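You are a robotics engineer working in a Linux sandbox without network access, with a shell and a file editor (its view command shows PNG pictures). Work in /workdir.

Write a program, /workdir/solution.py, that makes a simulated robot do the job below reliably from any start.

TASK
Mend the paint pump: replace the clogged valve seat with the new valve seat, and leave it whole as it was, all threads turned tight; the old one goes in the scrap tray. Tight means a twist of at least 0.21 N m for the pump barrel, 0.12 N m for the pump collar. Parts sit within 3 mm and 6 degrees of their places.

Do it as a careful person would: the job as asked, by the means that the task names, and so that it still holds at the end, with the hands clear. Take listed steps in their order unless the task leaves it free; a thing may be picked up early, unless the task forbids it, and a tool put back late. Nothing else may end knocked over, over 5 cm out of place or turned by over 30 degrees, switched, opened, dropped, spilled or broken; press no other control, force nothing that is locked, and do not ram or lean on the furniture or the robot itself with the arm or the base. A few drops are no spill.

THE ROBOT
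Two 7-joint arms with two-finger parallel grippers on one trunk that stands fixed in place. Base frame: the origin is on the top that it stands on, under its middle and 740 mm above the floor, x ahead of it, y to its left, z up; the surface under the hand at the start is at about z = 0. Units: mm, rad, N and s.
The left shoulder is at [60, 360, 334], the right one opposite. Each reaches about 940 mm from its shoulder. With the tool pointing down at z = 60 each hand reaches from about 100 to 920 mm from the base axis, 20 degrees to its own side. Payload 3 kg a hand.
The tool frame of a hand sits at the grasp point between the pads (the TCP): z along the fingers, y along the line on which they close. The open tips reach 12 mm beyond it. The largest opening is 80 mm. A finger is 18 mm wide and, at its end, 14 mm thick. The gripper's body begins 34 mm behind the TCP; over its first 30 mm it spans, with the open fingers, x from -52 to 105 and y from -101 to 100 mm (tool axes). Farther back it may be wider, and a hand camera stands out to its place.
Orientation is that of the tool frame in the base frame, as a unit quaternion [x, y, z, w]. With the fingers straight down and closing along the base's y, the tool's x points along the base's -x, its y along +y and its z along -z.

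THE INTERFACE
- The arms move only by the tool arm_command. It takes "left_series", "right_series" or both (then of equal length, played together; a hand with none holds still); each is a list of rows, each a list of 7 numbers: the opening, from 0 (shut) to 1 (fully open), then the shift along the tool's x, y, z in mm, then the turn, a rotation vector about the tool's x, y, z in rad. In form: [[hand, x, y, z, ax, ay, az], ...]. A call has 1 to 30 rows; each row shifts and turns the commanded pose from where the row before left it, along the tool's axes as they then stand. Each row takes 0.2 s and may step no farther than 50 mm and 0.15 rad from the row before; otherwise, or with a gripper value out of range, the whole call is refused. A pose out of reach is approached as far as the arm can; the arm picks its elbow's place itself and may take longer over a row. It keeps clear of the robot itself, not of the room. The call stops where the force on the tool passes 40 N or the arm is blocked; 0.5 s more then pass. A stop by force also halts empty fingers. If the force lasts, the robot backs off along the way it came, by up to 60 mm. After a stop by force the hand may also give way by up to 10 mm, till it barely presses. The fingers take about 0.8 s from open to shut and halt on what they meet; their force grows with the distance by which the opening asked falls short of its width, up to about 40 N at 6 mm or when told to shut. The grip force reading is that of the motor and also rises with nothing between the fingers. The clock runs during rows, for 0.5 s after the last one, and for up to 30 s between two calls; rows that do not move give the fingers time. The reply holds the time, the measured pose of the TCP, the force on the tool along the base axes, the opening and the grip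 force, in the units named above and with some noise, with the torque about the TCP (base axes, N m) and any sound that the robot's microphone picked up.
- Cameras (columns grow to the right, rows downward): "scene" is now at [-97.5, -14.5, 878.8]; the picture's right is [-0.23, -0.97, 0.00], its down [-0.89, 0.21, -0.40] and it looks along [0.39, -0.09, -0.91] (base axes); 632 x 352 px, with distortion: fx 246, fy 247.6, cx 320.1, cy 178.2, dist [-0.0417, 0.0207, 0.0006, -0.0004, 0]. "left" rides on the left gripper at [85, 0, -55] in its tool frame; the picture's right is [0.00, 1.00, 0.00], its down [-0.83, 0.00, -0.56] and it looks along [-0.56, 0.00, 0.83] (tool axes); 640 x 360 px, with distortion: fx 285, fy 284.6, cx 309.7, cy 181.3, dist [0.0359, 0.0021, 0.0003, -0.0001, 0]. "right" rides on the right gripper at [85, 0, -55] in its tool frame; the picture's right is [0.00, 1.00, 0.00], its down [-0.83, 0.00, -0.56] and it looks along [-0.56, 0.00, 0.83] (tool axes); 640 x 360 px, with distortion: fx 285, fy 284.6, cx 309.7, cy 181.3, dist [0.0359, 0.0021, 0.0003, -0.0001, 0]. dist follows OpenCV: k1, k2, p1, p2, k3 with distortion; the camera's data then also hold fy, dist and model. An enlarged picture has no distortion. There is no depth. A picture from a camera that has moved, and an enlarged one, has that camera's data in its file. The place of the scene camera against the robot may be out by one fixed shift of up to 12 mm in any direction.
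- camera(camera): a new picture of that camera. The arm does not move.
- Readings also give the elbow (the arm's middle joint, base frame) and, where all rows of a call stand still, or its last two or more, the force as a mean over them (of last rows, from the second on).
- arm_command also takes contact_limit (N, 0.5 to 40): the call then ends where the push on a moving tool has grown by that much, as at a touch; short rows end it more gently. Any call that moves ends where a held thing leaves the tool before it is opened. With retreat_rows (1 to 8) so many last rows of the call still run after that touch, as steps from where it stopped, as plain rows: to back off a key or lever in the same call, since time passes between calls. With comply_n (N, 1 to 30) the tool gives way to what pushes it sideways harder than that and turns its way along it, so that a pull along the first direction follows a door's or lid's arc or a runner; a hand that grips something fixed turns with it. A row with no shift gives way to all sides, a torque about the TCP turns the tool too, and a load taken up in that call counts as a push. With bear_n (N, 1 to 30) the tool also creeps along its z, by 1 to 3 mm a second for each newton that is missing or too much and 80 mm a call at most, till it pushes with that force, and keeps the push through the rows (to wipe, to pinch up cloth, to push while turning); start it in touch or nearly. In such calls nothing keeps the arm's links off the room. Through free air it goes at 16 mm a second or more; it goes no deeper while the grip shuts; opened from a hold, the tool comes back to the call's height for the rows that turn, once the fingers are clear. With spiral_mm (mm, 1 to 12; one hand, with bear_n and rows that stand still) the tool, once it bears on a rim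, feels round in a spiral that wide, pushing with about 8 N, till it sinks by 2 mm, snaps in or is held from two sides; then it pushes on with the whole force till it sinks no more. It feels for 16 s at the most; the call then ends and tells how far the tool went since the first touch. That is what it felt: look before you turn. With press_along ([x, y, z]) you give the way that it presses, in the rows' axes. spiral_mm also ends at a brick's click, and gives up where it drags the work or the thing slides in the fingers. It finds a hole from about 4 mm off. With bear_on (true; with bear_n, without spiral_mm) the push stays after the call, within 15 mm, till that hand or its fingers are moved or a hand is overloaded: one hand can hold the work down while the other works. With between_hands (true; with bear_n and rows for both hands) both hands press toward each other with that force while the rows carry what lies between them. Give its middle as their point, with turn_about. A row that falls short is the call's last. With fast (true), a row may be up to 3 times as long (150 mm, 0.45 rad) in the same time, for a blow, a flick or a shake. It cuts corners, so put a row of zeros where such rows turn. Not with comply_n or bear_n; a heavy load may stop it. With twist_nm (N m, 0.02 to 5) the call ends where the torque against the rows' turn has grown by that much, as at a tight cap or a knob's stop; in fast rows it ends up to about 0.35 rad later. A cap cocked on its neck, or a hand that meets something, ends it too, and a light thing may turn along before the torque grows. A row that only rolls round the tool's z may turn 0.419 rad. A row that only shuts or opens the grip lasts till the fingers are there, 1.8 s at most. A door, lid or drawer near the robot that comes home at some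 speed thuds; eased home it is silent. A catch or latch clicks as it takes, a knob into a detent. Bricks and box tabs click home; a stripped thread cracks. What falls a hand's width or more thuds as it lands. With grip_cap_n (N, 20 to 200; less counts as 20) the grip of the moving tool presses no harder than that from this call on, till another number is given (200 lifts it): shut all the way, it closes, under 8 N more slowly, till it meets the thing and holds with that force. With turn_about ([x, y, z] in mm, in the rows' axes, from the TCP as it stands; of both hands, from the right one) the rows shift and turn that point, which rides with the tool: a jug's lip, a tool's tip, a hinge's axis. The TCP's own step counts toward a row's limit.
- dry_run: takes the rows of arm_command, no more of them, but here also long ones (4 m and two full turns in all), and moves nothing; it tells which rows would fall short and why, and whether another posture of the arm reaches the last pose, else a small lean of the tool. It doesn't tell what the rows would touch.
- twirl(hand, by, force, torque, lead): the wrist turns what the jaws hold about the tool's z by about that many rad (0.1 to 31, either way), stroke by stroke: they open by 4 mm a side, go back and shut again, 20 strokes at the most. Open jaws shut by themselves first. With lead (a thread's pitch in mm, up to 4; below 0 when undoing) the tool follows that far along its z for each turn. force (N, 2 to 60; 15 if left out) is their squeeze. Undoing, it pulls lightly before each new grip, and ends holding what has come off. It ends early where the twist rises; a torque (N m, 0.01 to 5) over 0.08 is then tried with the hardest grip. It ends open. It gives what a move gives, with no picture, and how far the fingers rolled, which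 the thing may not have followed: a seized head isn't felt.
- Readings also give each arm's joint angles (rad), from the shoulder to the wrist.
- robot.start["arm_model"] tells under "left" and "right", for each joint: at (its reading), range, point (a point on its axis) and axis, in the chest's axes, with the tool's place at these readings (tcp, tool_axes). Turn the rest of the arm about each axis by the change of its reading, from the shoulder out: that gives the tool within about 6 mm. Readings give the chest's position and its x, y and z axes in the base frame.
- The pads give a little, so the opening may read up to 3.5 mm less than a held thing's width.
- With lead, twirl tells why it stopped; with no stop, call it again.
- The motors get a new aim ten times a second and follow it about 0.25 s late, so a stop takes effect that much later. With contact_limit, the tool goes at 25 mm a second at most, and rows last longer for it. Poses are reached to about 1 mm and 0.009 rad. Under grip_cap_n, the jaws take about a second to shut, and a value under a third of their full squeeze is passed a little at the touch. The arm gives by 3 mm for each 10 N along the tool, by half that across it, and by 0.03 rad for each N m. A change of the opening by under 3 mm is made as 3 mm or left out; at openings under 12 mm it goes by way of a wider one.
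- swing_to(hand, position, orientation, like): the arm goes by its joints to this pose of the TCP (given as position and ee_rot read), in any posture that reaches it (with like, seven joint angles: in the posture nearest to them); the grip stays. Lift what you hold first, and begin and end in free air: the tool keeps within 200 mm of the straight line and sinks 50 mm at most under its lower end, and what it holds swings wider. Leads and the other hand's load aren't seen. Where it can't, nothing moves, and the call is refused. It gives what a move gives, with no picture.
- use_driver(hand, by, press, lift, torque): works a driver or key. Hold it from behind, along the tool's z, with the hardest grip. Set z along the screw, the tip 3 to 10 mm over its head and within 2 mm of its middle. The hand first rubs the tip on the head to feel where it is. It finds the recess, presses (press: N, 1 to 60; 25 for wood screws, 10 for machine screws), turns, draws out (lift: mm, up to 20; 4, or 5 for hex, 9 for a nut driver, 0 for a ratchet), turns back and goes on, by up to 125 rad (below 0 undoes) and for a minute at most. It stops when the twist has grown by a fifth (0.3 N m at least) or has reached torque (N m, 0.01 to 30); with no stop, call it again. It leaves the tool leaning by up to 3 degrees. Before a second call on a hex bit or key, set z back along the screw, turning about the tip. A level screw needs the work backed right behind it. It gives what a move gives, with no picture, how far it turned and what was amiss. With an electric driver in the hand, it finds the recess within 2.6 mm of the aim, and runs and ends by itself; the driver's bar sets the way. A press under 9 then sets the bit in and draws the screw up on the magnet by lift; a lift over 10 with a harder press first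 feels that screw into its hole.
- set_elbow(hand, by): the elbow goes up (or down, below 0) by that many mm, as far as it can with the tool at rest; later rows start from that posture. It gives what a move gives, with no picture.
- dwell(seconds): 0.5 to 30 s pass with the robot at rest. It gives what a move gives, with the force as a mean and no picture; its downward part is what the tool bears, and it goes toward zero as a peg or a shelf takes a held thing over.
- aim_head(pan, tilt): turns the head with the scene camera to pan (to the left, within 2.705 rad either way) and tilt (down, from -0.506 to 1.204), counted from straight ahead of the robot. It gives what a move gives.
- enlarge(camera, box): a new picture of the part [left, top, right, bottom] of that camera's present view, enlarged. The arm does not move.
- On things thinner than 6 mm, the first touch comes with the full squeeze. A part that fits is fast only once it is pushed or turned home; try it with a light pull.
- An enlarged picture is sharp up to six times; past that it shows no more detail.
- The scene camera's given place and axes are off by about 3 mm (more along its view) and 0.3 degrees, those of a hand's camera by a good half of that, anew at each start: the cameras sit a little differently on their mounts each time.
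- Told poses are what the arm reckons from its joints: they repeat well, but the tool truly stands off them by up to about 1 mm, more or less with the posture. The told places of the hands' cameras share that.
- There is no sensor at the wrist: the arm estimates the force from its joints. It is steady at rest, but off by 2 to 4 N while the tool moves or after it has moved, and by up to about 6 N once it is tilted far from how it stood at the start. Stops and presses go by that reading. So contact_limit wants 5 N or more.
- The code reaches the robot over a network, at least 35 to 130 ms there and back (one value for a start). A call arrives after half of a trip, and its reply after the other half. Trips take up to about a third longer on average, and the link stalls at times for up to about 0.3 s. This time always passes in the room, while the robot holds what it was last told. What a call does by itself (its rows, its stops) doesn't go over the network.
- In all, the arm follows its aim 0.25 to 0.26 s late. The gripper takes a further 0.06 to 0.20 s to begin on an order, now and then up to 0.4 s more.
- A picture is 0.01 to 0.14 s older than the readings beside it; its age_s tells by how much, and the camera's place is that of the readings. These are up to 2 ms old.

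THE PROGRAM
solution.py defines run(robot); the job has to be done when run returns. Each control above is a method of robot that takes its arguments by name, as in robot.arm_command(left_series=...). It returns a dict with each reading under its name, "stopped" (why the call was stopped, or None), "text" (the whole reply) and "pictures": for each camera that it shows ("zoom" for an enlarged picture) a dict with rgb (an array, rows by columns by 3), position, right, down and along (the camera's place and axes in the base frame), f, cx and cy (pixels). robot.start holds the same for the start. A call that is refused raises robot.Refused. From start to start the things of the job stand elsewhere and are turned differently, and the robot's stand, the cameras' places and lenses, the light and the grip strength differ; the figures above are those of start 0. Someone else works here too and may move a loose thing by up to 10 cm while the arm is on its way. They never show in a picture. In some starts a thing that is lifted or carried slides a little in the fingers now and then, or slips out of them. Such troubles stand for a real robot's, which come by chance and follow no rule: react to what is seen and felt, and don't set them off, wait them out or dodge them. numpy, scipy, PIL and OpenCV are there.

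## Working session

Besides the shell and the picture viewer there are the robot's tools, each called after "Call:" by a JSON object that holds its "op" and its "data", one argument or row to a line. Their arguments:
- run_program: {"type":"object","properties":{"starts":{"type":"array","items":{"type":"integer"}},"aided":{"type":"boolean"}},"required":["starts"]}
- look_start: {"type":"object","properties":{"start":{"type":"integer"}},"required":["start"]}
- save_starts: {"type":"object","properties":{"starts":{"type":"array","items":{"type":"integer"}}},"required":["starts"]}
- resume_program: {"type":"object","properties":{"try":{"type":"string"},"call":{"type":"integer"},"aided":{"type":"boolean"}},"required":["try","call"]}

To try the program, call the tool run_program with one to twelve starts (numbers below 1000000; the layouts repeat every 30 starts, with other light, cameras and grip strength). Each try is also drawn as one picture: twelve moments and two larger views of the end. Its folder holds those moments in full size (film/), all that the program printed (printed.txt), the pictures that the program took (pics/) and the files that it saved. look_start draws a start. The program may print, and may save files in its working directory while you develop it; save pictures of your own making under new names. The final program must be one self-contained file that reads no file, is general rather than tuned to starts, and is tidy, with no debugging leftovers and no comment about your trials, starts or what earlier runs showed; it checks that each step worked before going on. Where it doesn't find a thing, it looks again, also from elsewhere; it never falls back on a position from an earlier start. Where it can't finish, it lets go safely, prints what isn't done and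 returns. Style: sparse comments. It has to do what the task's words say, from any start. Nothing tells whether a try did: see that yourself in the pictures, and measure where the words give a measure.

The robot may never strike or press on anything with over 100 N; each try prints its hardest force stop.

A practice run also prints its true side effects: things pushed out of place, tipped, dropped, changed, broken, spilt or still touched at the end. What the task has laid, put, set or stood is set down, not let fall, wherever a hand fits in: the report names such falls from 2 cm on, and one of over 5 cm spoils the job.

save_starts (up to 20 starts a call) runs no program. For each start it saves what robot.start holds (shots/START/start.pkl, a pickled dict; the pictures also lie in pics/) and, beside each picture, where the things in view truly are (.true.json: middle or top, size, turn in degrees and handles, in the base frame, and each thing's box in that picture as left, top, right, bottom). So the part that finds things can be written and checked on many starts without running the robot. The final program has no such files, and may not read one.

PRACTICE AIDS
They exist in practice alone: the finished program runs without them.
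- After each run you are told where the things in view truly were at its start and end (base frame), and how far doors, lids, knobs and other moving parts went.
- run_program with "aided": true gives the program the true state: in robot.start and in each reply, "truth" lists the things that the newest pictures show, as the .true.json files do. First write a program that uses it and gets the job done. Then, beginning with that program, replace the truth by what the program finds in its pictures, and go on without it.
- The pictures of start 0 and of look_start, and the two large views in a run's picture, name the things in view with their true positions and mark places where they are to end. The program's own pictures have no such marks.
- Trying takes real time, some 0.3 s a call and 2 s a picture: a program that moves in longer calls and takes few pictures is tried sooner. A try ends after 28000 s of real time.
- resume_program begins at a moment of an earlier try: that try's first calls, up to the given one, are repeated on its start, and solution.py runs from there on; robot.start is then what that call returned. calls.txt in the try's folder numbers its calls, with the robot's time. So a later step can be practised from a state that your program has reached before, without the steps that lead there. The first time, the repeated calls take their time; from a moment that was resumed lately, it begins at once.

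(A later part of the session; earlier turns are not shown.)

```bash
                        eye = hover[:3] + tool_down(*hover[3:]) @ arm.camera.frame.eye
                        hidden = np.any([thing.hides(part.body.skin(), eye) for thing in others], 0).mean()
                        turning = abs(wrap(pose[3] - arm.pose[3])) if norm(arm.p - arm.rest[:3]) > 20 else 3
                        merit = room - 12 * abs(tilt) - turning - 12 * hidden * (not part.fitted)
                        options.append((merit, arm, pose, hover, width, last_tilt))
        return [o[1:] for o in sorted(options, key=lambda o: -o[0])]

    def take(self, part, spots, rest=0.0):
        """Pick a part up; gives the tool's tilt for setting it down, or None if it cannot be reached."""
        for arm, pose, hover, width, last_tilt in self.grasps(part, spots, rest)[:8]:
            if self.reach(arm, hover):
                break
        else:
            return None
        LOG('PLAN', part.name[:3], arm.name[0], np.degrees([*pose[3:], last_tilt]).round())  # debug
        arm.open(width + 14)
        LOG.tag = 'take ' + part.name  # debug
        parts, planned = [part, *self.riders(part)], part.body.foot
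        view = self.look(arm, part.body.at(8), 42)
        if part.fitted:
            self.sight_tub(view)
        score = self.follow(view, parts, 2 if part.fitted else 12)
        LOG('take', part.name, part.body.middle(), round(score, 2), LOG.part(part))  # debug
        if score > 0.35 and norm(part.body.foot - planned) < 6:
            pose, hover = (shifted(p, part.body.foot - planned) for p in (pose, hover))
            arm.go(hover, hover + 0.8 * (pose - hover), step=15)
            arm.go(pose, step=4)
            arm.settle(pose)
            if abs(arm.shut() - width) < 3:
                LOG.tag = 'gripped ' + part.name; before = part.body.foot  # debug
                self.follow(self.look(arm, part.body.at(10), 30), parts, 2.5)
                LOG('   gripped', (part.body.foot - before) @ arm.axes, arm.width)  # debug
                self.lift(arm, parts, (hover - pose)[:3])
                return last_tilt
        for p in parts:
            p.forget()
        raise Failed(f'the {part.name} is not where it was')

    @staticmethod
    def follow(view, parts, radius):
        """Correct the place of a part, and of what rides on it; gives how well it matches."""
        body, score = place(view, parts[0].body, radius)
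        shift = body.foot - parts[0].body.foot
        for part in parts if score > 0.35 else ():
            part.body = part.body.moved(shift)
        return score

    def lift(self, arm, parts, way):
        self.hand, self.held, self.carried = arm, in_hand(parts[0].body, arm.p, arm.axes), parts
        arm.load = np.vstack([in_hand(p.body, arm.p, arm.axes).skin() for p in parts])
        arm.held_width = arm.width
        for part in parts:
            part.forget()
        if arm.nudge(12 * unit(way)) or arm.nudge(way - 12 * unit(way), 12):
            raise Failed(f'the {parts[0].name} does not lift')

    def sight_held(self, view):
        """Find whether the part has slid or swung in the fingers."""
        arm, part, known = self.hand, self.carried[0], self.load()
        view.blockers += [Body(p.solid, known.at(p.level - part.level), known.axes) for p in self.carried[1:]]
        across, ahead, waist = arm.axes[:, 1], np.cross(arm.axes[:, 1], UP), np.mean(part.band)
        shifts = grid((-1.5, 1.6, 0.5), (-np.ptp(part.band) - 2, 1, 0.5)) @ [ahead, UP]
        tries = []
        for tilt in np.arange(-0.3, 0.31, 0.06):
            body = known.moved([0, 0, 0], across * tilt, waist)
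            scores = view.match(body, shifts, 0.4) - 0.03 * np.abs(shifts @ ahead) - 0.2 * abs(tilt)
            tries.append((scores.max(), body.moved(shifts[scores.argmax()])))
        found = [(view.match(known)[0] + 0.12, known)]
        for bonus, first in ((0.05, known), (0, max(tries, key=lambda t: t[0])[1])):
            def posed(x):
                return first.moved(x[:3] @ [ahead, UP, across], across * x[3], waist)

            body = posed(fit(lambda x: [(view, posed(x))], [0.2, 1.5, 0.2, 0.03], (1.0, 0.7, 0.5, 0.35, 0.3)))
            found.append((view.match(body)[0] + bonus, body))
        body = max(found, key=lambda t: t[0])[1]
        LOG('   held', part.name, (body.foot - known.foot) @ np.c_[ahead, across, UP], 'tilt', round(np.degrees(upright_tilt(in_hand(body, arm.p, arm.axes)) - upright_tilt(self.held)), 1), np.array([f[0] for f in found]))  # debug
        self.held = in_hand(body, arm.p, arm.axes)
        view.blockers.append(body)

    def carry(self, spots, height, tilt):
        """Bring what is held over the best of the spots; gives that point and the hand's side."""
        arm = self.hand
        options = sorted(self.puts(arm, self.held, tilt, spots, self.obstacles(arm)), key=lambda o: -o[0])
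        for _, point, side in options[:8]:
            if self.reach(arm, carry_pose(self.held, point + UP * height, side, tilt)):
                if lean(self.load().axes) < 0.1 and abs(tilt) < 0.85:
                    LOG.tag = 'carried ' + self.carried[0].name  # debug
                    self.sight_held(self.look(arm, self.load().at(8), 34))
                return point, side
        raise Failed(f'there is no room to set the {self.carried[0].name} down')

    def lower(self, level, past, force):
        """Go straight down to a touch, `past` the level at most; gives how far above it the load ends."""
        def above():
            return self.load().skin()[:, 2].min() - level

        for _ in range(4):
            before = above()
            touched = self.hand.nudge(-UP * (before + past), 1.5, contact_limit=force)
            if not touched or above() < 1.8 or before - above() < 1.5:
                break
        return above()

    def release(self, body, way):
        arm, part = self.hand, self.carried[0]
        for p in self.carried:
            p.body = Body(p.solid, body.at(p.level - part.level), body.axes)
        self.hand = None
        arm.open(arm.width + 14.5)
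        arm.nudge(way * (part.solid.height + 22 * len(self.carried)), 10)

    def land(self, point, side):
        """Set what is held down on a point under it."""
        arm, level = self.hand, lean(self.load().axes) < 0.35 and abs(self.hand.pose[4]) < 0.85
        arm.go(carry_pose(self.held, point + UP * 14, side, None if level else arm.pose[4]), step=8)
        above = self.lower(point[2], 28, 5)
        LOG('set down', self.carried[0].name, round(above, 1))  # debug
        if above > 9:
            raise Failed(f'something is in the way of the {self.carried[0].name}')
        body = self.load().moved(-UP * above)
        self.release(Body(body.solid, at_height(body.foot, point[2])) if body.upright() else body, -arm.axes[:, 2])

    def set_down(self, part, spots, rest=0.0):
        """Move a part to one of the spots; False if it cannot be reached."""
        tilt = self.take(part, spots, rest)
        if tilt is not None:
            self.land(*self.carry(spots, 40, tilt))
        return tilt is not None

    def stand_up(self, part):
        """Put a fallen part on its foot; where one grip will not do, turn it part of the way or move it first."""
        for _ in range(5):
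            slant = lean(part.body.axes)
            if part.body.upright():
                return
            aims = [(rest, self.lid_spots() + self.table_spots()) for rest in (0.0, 0.15)]
            aims += [(t + 0.25, self.table_spots()) for t in part.tilts[1:] if t < slant - 0.5]
            if not any(self.set_down(part, spots, rest) for rest, spots in aims + [(slant, self.table_spots())]):
                break
            part.forget()
            self.search(part)
        raise Failed(f'the {part.name} cannot be stood up')

    def set_aside(self, part):
        if not self.set_down(part, self.lid_spots()) and not self.set_down(part, self.table_spots()):
            raise Failed(f'the {part.name} cannot be reached')

    def fetch(self, part, point, height):
        """Bring a part over a point, by way of the lid if no hand can do that in one go."""
        spots = [(0.0, point)]
        tilt = self.take(part, spots, lean(part.body.axes))
        if tilt is None:
            self.stand_up(part)
            self.set_aside(part)
            tilt = self.take(part, spots)
        if tilt is None:
            raise Failed(f'the {part.name} cannot be brought to its place')
        return self.carry(spots, height, tilt)[1]

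    def scrap(self, part):
        point = at_height(self.tray[0], TRAY_FLOOR)
        side = self.fetch(part, point, 40)
        LOG.tag = 'tray'  # debug
        arm = self.hand
        view, floor = self.look(arm, point, 60), point + disc(40, 4)
        view.blockers.append(self.load())
        red = view.sample(view.mask(RED), floor)[view.sees(floor)]
        LOG('   tray', len(red), red.mean())  # debug
        if red.sum() < 0.8 * len(red):
            raise Failed('the scrap tray is not where it was')
        self.land(point, side)
        LOG.tag = 'scrapped'  # debug
        score = self.follow(self.look(arm, part.body.middle(), 40), [part], 8)
        LOG('   scrapped', score, LOG.part(part))  # debug
        if score < 0.35:
            part.forget()
            raise Failed(f'the {part.name} did not stay where it was put')

    def insert(self, part):
        self.stand_up(part)
        entry = max([NECK] + [p.level + p.solid.height for p in self.parts if p.fitted])
        side = self.fetch(part, self.tub.at(part.level), entry - part.level + 28)
        arm, parts = self.hand, self.carried
        for aside in (0, 0, 1, -1, 1j, -1j, 2, -2):
            arm.go(carry_pose(self.held, self.tub.at(entry + 4), side), step=8)
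            LOG.tag = 'over ' + part.name  # debug
            view = self.look(arm, self.tub.at((entry + 150) / 2), 42)
            self.sight_held(view)
            self.sight_tub(view)
            aim = self.tub.at(entry + 2) + 0.8 * turn(UP * side) @ [aside.real, aside.imag, 0]
            arm.settle(carry_pose(self.held, aim, side), 0.35, self.held.foot)
            above = self.lower(part.level, 3, 7)
            LOG('insert', part.name, round(above, 1), self.load().foot - self.tub.foot)  # debug
            if above < 2.5:
                break
            arm.nudge(UP * (entry + 8 - part.level - above), 3)
        else:
            raise Failed(f'the {part.name} does not go into its place')
        self.release(self.home(part), UP)
        self.fit_in(*parts)
        LOG.tag = 'after ' + part.name  # debug
        view = self.look(arm, parts[-1].body.at(3), 48)
        self.sight_tub(view)
        self.sight_stack(view, parts)
        if not all(p.fitted for p in parts):
            raise Failed(f'the {part.name} does not sit right')


class Job(Hands):
    """The work on the barrel, and the order of it all."""

    def __init__(self, robot):
        super().__init__(robot)
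        self.wrench, self.last, self.span = None, 0.0, 0.0
        self.rise, self.tight, self.cap = 0.0, False, None

    def plan_strokes(self):
        """Choose the arm, and the widest arc round the pump that its hand can sweep."""
        options, point, step = [], self.tub.at(BOSS + UNDER_COLLAR), np.radians(10)
        for arm, last in product(self.arms, np.arange(36) * TAU / 36):
            hull = arm.hull(58)
            obstacles = self.obstacles(arm, self.barrel, self.head, *(p for p in self.parts if p.fitted))
            ways = [side_grip(point + UP * up, last, back) for up, back in ((90, 0), (90, 75), (0, 75), (0, 0))]
            if abs(wrap(last - self.first_nozzle - self.yaw)) < 1.45 or arm.room(ways, hull, obstacles, 0.2) < 14:
                continue
            joints, count = arm.solve(ways[-1]), 0
            while count < 15:
                pose = side_grip(point, last - step * (count + 1))
                joints = arm.solve(pose, joints, 0.25)
                if joints is None or arm.gap(pose, joints, hull, obstacles) < 14:
                    break
                count += 1
            options.append((count - 0.004 * norm(point + 200 * toward(last) - arm.base), arm, last, step * count))
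        self.wrench, self.last, self.span = max(options, key=lambda o: o[0], default=[0] * 4)[1:]
        if self.span < 0.6:
            raise Failed('there is no room to turn the barrel')
        LOG('PLAN strokes', self.wrench.name[0], np.degrees([self.last, self.span]).round())  # debug

    def at_barrel(self, side, height=UNDER_COLLAR, back=0.0):
        return side_grip(self.tub.at(BOSS + self.rise + height), side, back)

    def standoff(self):
        return side_grip(self.tub.at(BOSS + UNDER_COLLAR), self.last, 75)

    def sight_barrel(self):
        """How far the barrel stands above its seat, and how far the tub has turned."""
        LOG.tag = 'barrel'  # debug
        view = self.look(self.wrench, self.tub.at(185), 75)
        self.sight_tub(view, 15)
        barrel, score = on_axis(view, self.home(self.barrel), np.arange(-1, 16, 0.5), 0.2)
        LOG('   barrel', barrel.foot - self.tub.at(BOSS), round(score, 2), LOG.truth('pump barrel', 'pump head'))  # debug
        if score < 0.4:
            raise Failed('the barrel is not on the tub')
        return barrel.foot[2] - BOSS, self.sight_yaw(view)

    def approach_barrel(self):
        self.travel(self.wrench, self.standoff())
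        self.wrench.open(58)
        self.rise = max(self.sight_barrel()[0], 0)

    def orbit(self, start, end, height, climb_by=0.0):
        steps = np.linspace(0, 1, int(np.ceil(abs(end - start) / 0.135)) + 1)[1:]
        return [self.at_barrel(start + k * (end - start), height + k * climb_by) for k in steps]

    def wind(self, angle, press, height=UNDER_COLLAR):
        """Grip the barrel and turn it, with the hand aimed `press` mm low so that the tub holds on the table."""
        arm, start, end = self.wrench, self.last - max(angle, 0), self.last + min(angle, 0)
        arm.go(self.at_barrel(self.last, height, 75), self.at_barrel(self.last, height),
               *self.orbit(self.last, start, height), step=20)
        arm.settle(self.at_barrel(start, height), 0.6)
        if not 34 < arm.shut() < 46:
            raise Failed('the barrel is not between the fingers')
        arm.go(self.at_barrel(start, height - press), *self.orbit(start, end, height - press, PITCH * angle / TAU))
        return end

    def unwind(self, angle, end, height=UNDER_COLLAR):
        """Let go after a turn, stand off and look; gives the angle by which the tub went along."""
        arm = self.wrench
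        LOG('   twist', arm.torque[2], arm.force)  # debug
        arm.open(58)
        arm.go(*self.orbit(end, self.last, height), self.at_barrel(self.last, height, 75), self.standoff(), step=20)
        seen, along = self.sight_barrel()
        self.rise = np.clip(0.7 * (self.rise + PITCH * (angle - along) / TAU) + 0.3 * seen, 0, THREAD + 0.5)
        LOG('stroke', np.degrees([angle, along, self.yaw]).round(1), 'rise', round(self.rise, 2), round(seen, 2))  # debug
        return along

    def stroke(self, angle, press, height=UNDER_COLLAR):
        return self.unwind(angle, self.wind(angle, press, height), height)

    def unscrew(self):
        """Undo the barrel, and keep hold of it."""
        arm, self.tight = self.wrench, False
        self.approach_barrel()
        stuck = self.rise < 1.5
        for _ in range(int(6 * TAU / self.span)):
            if stuck:
                stuck = self.stroke(0.45, 2.7) > 0.2
            elif self.rise + PITCH * self.span / TAU < THREAD + 0.4:
                stuck = self.stroke(self.span, 0.8) > 0.5
            elif abs(wrap(self.last - self.nozzle)) < 1.2:
                self.turn_head(self.last + np.pi - self.nozzle)
                self.approach_barrel()
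            else:
                self.wind(self.span, 0.5)
                height, force = arm.p[2], arm.force[2]
                arm.nudge(UP * 3.5, 1.2)
                LOG('pull', arm.p[2] - height, arm.force[2] - force)  # debug
                if arm.p[2] - height > 2.2 and arm.force[2] - force > -6.5:
                    return
                arm.nudge(-UP * 3.5, 1.2)
                self.unwind(self.span, self.last)
        raise Failed('the barrel does not come off')

    def parking(self, arm):
        """A patch of table where the barrel can stand, and the side to hold it from."""
        for foot in islice(self.bare_spots(85), 40):
            for side in self.last + np.radians([0, 20, -20, 40, -40, 60, -60, 90, -90, 130, -130]):
                ways = [side_grip(foot + UP * (UNDER_COLLAR + up), side, back)
                        for up, back in ((150, 0), (0, 0), (30, 75), (150, 75))]
                if all(a.room(ways, a.hull(58), self.obstacles(a, self.barrel, self.head), 0.25) > 22
                       for a in {arm, self.wrench}):
                    return foot, side
        raise Failed('there is no room to set the barrel down')

    def sight_cap(self):
        """Where the head is in the hand that holds the barrel, or None. The camera sees nothing else of it."""
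        LOG.tag = 'cap'  # debug
        arm, head = self.hand, Body(HEAD, self.load().at(SUNK))
        view = arm.look(head.at(28), 40)
        shifts = grid((-12, 12.1, 0.8), (-16, 12, 0.8)) @ [toward(arm.pose[3]), UP]
        head = head.moved(shifts[view.match(head, shifts, 0.8).argmax()])
        head = head.moved(fit(lambda x: [(view, head.moved(x))], [2, 2, 2]))
        LOG('   cap', (head.foot - self.load().at(SUNK)) @ turn(UP * arm.pose[3]), round(view.match(head)[0], 2), LOG.truth('pump barrel', 'pump head'))  # debug
        return (head.at(28) - arm.p) @ arm.axes if view.match(head)[0] > 0.5 else None

    def follow_cap(self):
        """Correct the held barrel by how far its head has moved in the hand."""
        arm, cap = self.hand, self.sight_cap()
        if cap is not None and self.cap is not None:
            moved, ahead = arm.axes @ (cap - self.cap), toward(arm.pose[3])
            swing = np.cross(UP, ahead) * (moved @ ahead) / (SUNK + 28 - UNDER_COLLAR)
            self.held = in_hand(self.load().moved(UP * moved[2], swing, UNDER_COLLAR), arm.p, arm.axes)
        self.cap = cap
        return cap is not None

    def park(self):
        arm, turned = self.hand, self.hand.pose[3]
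        foot, side = self.parking(arm)
        LOG('PLAN parking', foot[:2], np.degrees(side).round())  # debug
        self.travel(arm, carry_pose(self.held, foot + UP * 45, side))
        self.follow_cap()
        arm.go(carry_pose(self.held, foot + UP * 16, side), step=8)
        above = self.lower(0, 28, 6)
        LOG('set down barrel', round(above, 1))  # debug
        self.set_loose_barrel(Body(BARREL, at_height(self.load().foot, 0)))
        self.nozzle = side + np.pi if self.nozzle is None else self.nozzle + side - turned
        self.hand = None
        arm.open(58)
        arm.go(backed(arm.pose, 80), step=15)
        LOG.tag = 'parked'  # debug
        self.sight_parked(self.look(arm, self.barrel.body.at(80), 85))

    def take_off_barrel(self):
        arm = self.wrench
        self.parking(arm)
        self.unscrew()
        self.set_loose_barrel(Body(BARREL, at_height(self.tub.foot, arm.p[2] - UNDER_COLLAR - 1.3)))
        self.lift(arm, [self.barrel, self.head], UP * (222 - self.barrel.body.foot[2]))
        self.cap = self.held.at(SUNK + 28)
        self.park()

    def take_barrel(self, arms):
        """Pick the loose barrel up, from the side that brings the nozzle back right; False if none of the arms can."""
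        body, tilt = self.barrel.body, SIDEWAYS - lean(self.barrel.body.axes)
        sides = [bearing(body.axes[:, 2]) + np.pi]
        if body.upright():
            wanted = self.last + (self.nozzle or 0) - self.first_nozzle - self.yaw
            sides = wanted + np.array(sorted(wrap(SIDES), key=abs))
        for side, arm in product(sides, arms):
            pose = side_grip(body.at(UNDER_COLLAR), side, 0, tilt)
            ways = [backed(pose, 80), backed(pose, 40), pose]
            obstacles = self.obstacles(arm, self.barrel, self.head) + self.spout()
            if arm.room(ways, arm.hull(58), obstacles) > 4 and self.reach(arm, ways[0]):
                break
        else:
            return False
        LOG('PLAN barrel', arm.name[0], np.degrees([side, tilt]).round())  # debug
        arm.open(58)
        LOG.tag = 'parked'  # debug
        self.sight_parked(self.look(arm, body.at(80), 85))
        pose = side_grip(self.barrel.body.at(UNDER_COLLAR), side, 0, tilt)
        arm.go(backed(pose, 50), pose, step=15)
        arm.settle(pose, 0.6)
        if abs(arm.shut() - self.barrel.width) > 3:
            raise Failed('the barrel is not between the fingers')
        self.hand, self.held = arm, in_hand(self.barrel.body, arm.p, arm.axes)
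        self.cap = self.sight_cap() if body.upright() else None
        self.lift(arm, [self.barrel, self.head], UP * 40)
        return True

    def move_barrel(self):
        if not self.take_barrel(self.arms):
            raise Failed('the barrel cannot be reached')
        self.park()

    def put_on_barrel(self):
        arm = self.wrench
        self.travel(arm, self.standoff())
        LOG.tag = 'stack'  # debug
        view = self.look(arm, self.tub.at(165), 70)
        self.sight_tub(view, 12)
        self.sight_yaw(view)
        if not self.take_barrel([arm]):
            self.move_barrel()
            if not self.take_barrel([arm]):
                raise Failed('the barrel cannot be brought to the tub')
        turned = arm.pose[3]
        for aside in (0, 1, -1, 1j, -1j):
            aim = self.tub.foot + 1.8 * turn(UP * self.last) @ [aside.real, aside.imag, 0]
            self.travel(arm, carry_pose(self.held, aim + UP * 228, self.last))
            if not self.follow_cap():
                raise Failed('the barrel has shifted in the fingers')
            arm.go(carry_pose(self.held, aim + UP * 208, self.last), step=8)
            arm.settle(carry_pose(self.held, aim + UP * 208, self.last), 0.4, self.held.foot)
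            for height in (177, 148):
                pose = carry_pose(self.held, aim + UP * height, self.last)
                if arm.move(pose, step=4, contact_limit=7) and arm.move(pose, step=2, contact_limit=5):
                    break
                arm.settle(pose, 0.4, self.held.foot)
            else:
                self.rise = THREAD + self.lower(BOSS + THREAD, 9, 6)
                LOG('barrel set on', self.rise)  # debug
                if self.rise < THREAD + 2:
                    break
            arm.nudge(UP * (228 - self.load().foot[2]), 6)
        else:
            raise Failed('the barrel does not go over the parts')
        self.hand, self.nozzle = None, self.nozzle + self.last - turned
        self.fit_in(self.barrel, self.head)
        self.stroke_off()

    def stroke_off(self):
        self.wrench.open(58)
        self.wrench.go(self.standoff(), step=15)

    def screw_home(self):
        """Turn the barrel till the tub goes along although it is pressed down: that takes over twice the twist asked."""
        for _ in range(int(5 * TAU / self.span) + 16):
            angle = np.clip((self.rise - 1.1) * TAU / PITCH, 0.38, self.span)
            if self.stroke(-angle, 1.8) < -0.08 - 0.05 * angle:
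                return self.rise < 2
        return False

    def tighten(self):
        self.approach_barrel()
        for _ in range(4):
            if not self.tight and not self.screw_home():
                self.take_off_barrel()
                raise Failed('the barrel does not screw home')
            self.tight, back = True, np.clip(0.1 - self.yaw, -self.span, self.span)
            if abs(back) < 0.1:
                break
            # Eased off the table, the tub turns back long before the thread would give.
            self.tight = back - self.stroke(back, -0.8 * np.sign(back)) < 0.1
        else:
            self.tight = self.tight or self.screw_home()
        # If the tub follows the collar too, both threads hold.
        if not any(self.stroke(-0.15, 0.8, ON_COLLAR) < -0.05 for _ in range(10)):
            self.tight = False
            raise Failed('the collar does not come tight')

    def turn_head(self, angle):
        top = self.head.body.at(HEAD.height + 1)
        for arm, side in product(sorted(self.arms, key=lambda a: a is not self.wrench), self.nozzle + SIDES[::12]):
            poses = [pose_at(top, side + k * angle) for k in np.linspace(0, 1, 2 + int(abs(angle) / 0.14))]
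            if (arm.room(poses, arm.hull(52), self.obstacles(arm, self.head)) > 8
                    and self.reach(arm, backed(poses[0], 40))):
                arm.open(52)
                arm.go(poses[0], step=10)
                arm.settle(poses[0])
                arm.shut()
                arm.go(*poses[1:])
                arm.open(52)
                arm.go(backed(poses[-1], 40))
                self.nozzle += angle
                return
        raise Failed('the head cannot be reached')

    def straighten_head(self):
        for _ in range(5):
            askew = self.sight_nozzle()
            if abs(askew) < 0.045:
                return
            self.turn_head(-np.clip(askew, -1.6, 1.6))
        raise Failed('the nozzle does not point as it did')

    def mend(self):
        """Do whatever is still to be done."""
        inner = (self.new, self.poppet, self.cage, self.spring)
        self.plan_strokes()
        if self.barrel.fitted and not all(part.fitted for part in inner):
            self.take_off_barrel()
        if not self.barrel.body.upright() or self.barrel.body.foot[2] > 60 and not self.barrel.fitted:
            self.move_barrel()
        for part in (self.cage, self.poppet):
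            if part.fitted and self.old.fitted:
                self.set_aside(part)
        if not self.scrapped():
            self.scrap(self.old)
        for part in inner:
            if not part.fitted:
                self.insert(part)
        if not self.barrel.fitted:
            self.put_on_barrel()
        self.tighten()
        self.straighten_head()
        self.withdraw(*self.arms)

    def scrapped(self):
        return bool(self.old.body and self.tray) and tray_slab(*self.tray).gap(self.old.body.middle()) < -3

    def let_go(self):
        """Set down what a hand still holds, and back the hands away."""
        reply = self.robot.dwell(seconds=1.5)
        for arm in self.arms:
            arm.read(reply)
        arm = self.hand
        if arm:
            arm.held_width = arm.width if arm.width > 8 else 0.0
            for part in self.carried:
                part.last_seen = arm.p
        if arm and arm.held_width:
            foot, parts = self.load().foot, self.carried
            arm.nudge(UP * max(20, (222 - foot[2]) * (norm((foot - self.tub.foot)[:2]) < 40)), 8, contact_limit=20)
            if self.barrel in parts:
                self.park()
            else:
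                self.land(*self.carry(self.lid_spots() + self.table_spots(), 40, arm.pose[4]))
                for part in parts:
                    part.forget()
        self.hand = None
        for arm in self.arms:
            if arm.p[2] < 330:
                arm.open(max(arm.width + 14 * (arm.opening == 0), 20))
                arm.nudge(-85 * arm.axes[:, 2], 10, contact_limit=20)
                arm.nudge(UP * max(330 - arm.p[2], 1), 10, contact_limit=20)

    def undone(self):
        left = [('the old seat is not in the scrap tray', not self.scrapped()),
                ('the new seat is not fitted', not self.new.fitted),
                ('the pump is not whole', not all(p.fitted for p in self.parts if p not in (self.old, self.new))),
                ('the threads are not known to be tight', not self.tight)]
        return [words for words, so in left if so]

    def run(self):
        troubles = []
        while len(troubles) < 10:
            try:
                if troubles:
                    self.let_go()
                if self.painted is None:
                    self.survey()
                    self.find_furniture()
                    self.find_lost()
                else:
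                    self.take_stock()
                self.mend()
                print('Done: the new seat is fitted, the threads are tight and the old seat is in the tray.')
                return
            except (Failed, self.robot.Refused) as trouble:
                troubles.append(str(trouble))
                LOG('TROUBLE', trouble, LOG.where())  # debug
                if troubles.count(troubles[-1]) > 3:
                    break
        with suppress(Failed, self.robot.Refused):
            self.let_go()
            self.withdraw(*self.arms)
        print('Not done:', '; '.join([troubles[-1], *self.undone()]))


def run(robot):
    Job(robot).run()
E
sed -i 's/^from itertools import islice, product$/from contextlib import suppress\nfrom itertools import islice, product/' dev/p1_geo.py
git -C /workdir status >/dev/null 2>&1 || true; rm dev/p6_job.py
sed -i "s/'p5_find','p6_job'/'p5_find','p6_world','p7_job'/" dev/build.py
python3 - <<'E'
f='/workdir/dev/p0_log.py'; s=open(f).read()
s=s.replace("LOG=Log()","""    def part(s,p):
        return s.truth({'old seat':'clogged valve seat','new seat':'valve seat','barrel':'pump barrel'}.get(p.name) or next((n for n in s.T if p.name in n),''))
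    def where(s):
        import traceback,sys
        return [f'{f.name}:{f.lineno}' for f in traceback.extract_tb(sys.exc_info()[2])][1:]
LOG=Log()""")
open(f,'w').write(s)
E
python3 - <<'E'
exec(open('/workdir/dev/vt.py').read())
print({k for s in shots('025_start3') for k in s['T']})
E
python3 dev/build.py
```

```text
{'clogged valve seat', 'scrap tray', 'paint tub', 'steel poppet', 'pump barrel', 'pump collar', 'pump scrap', 'leaflet', 'pump plunger', 'pump head', 'poppet cage', 'valve seat', 'spring'}
1897 lines
```

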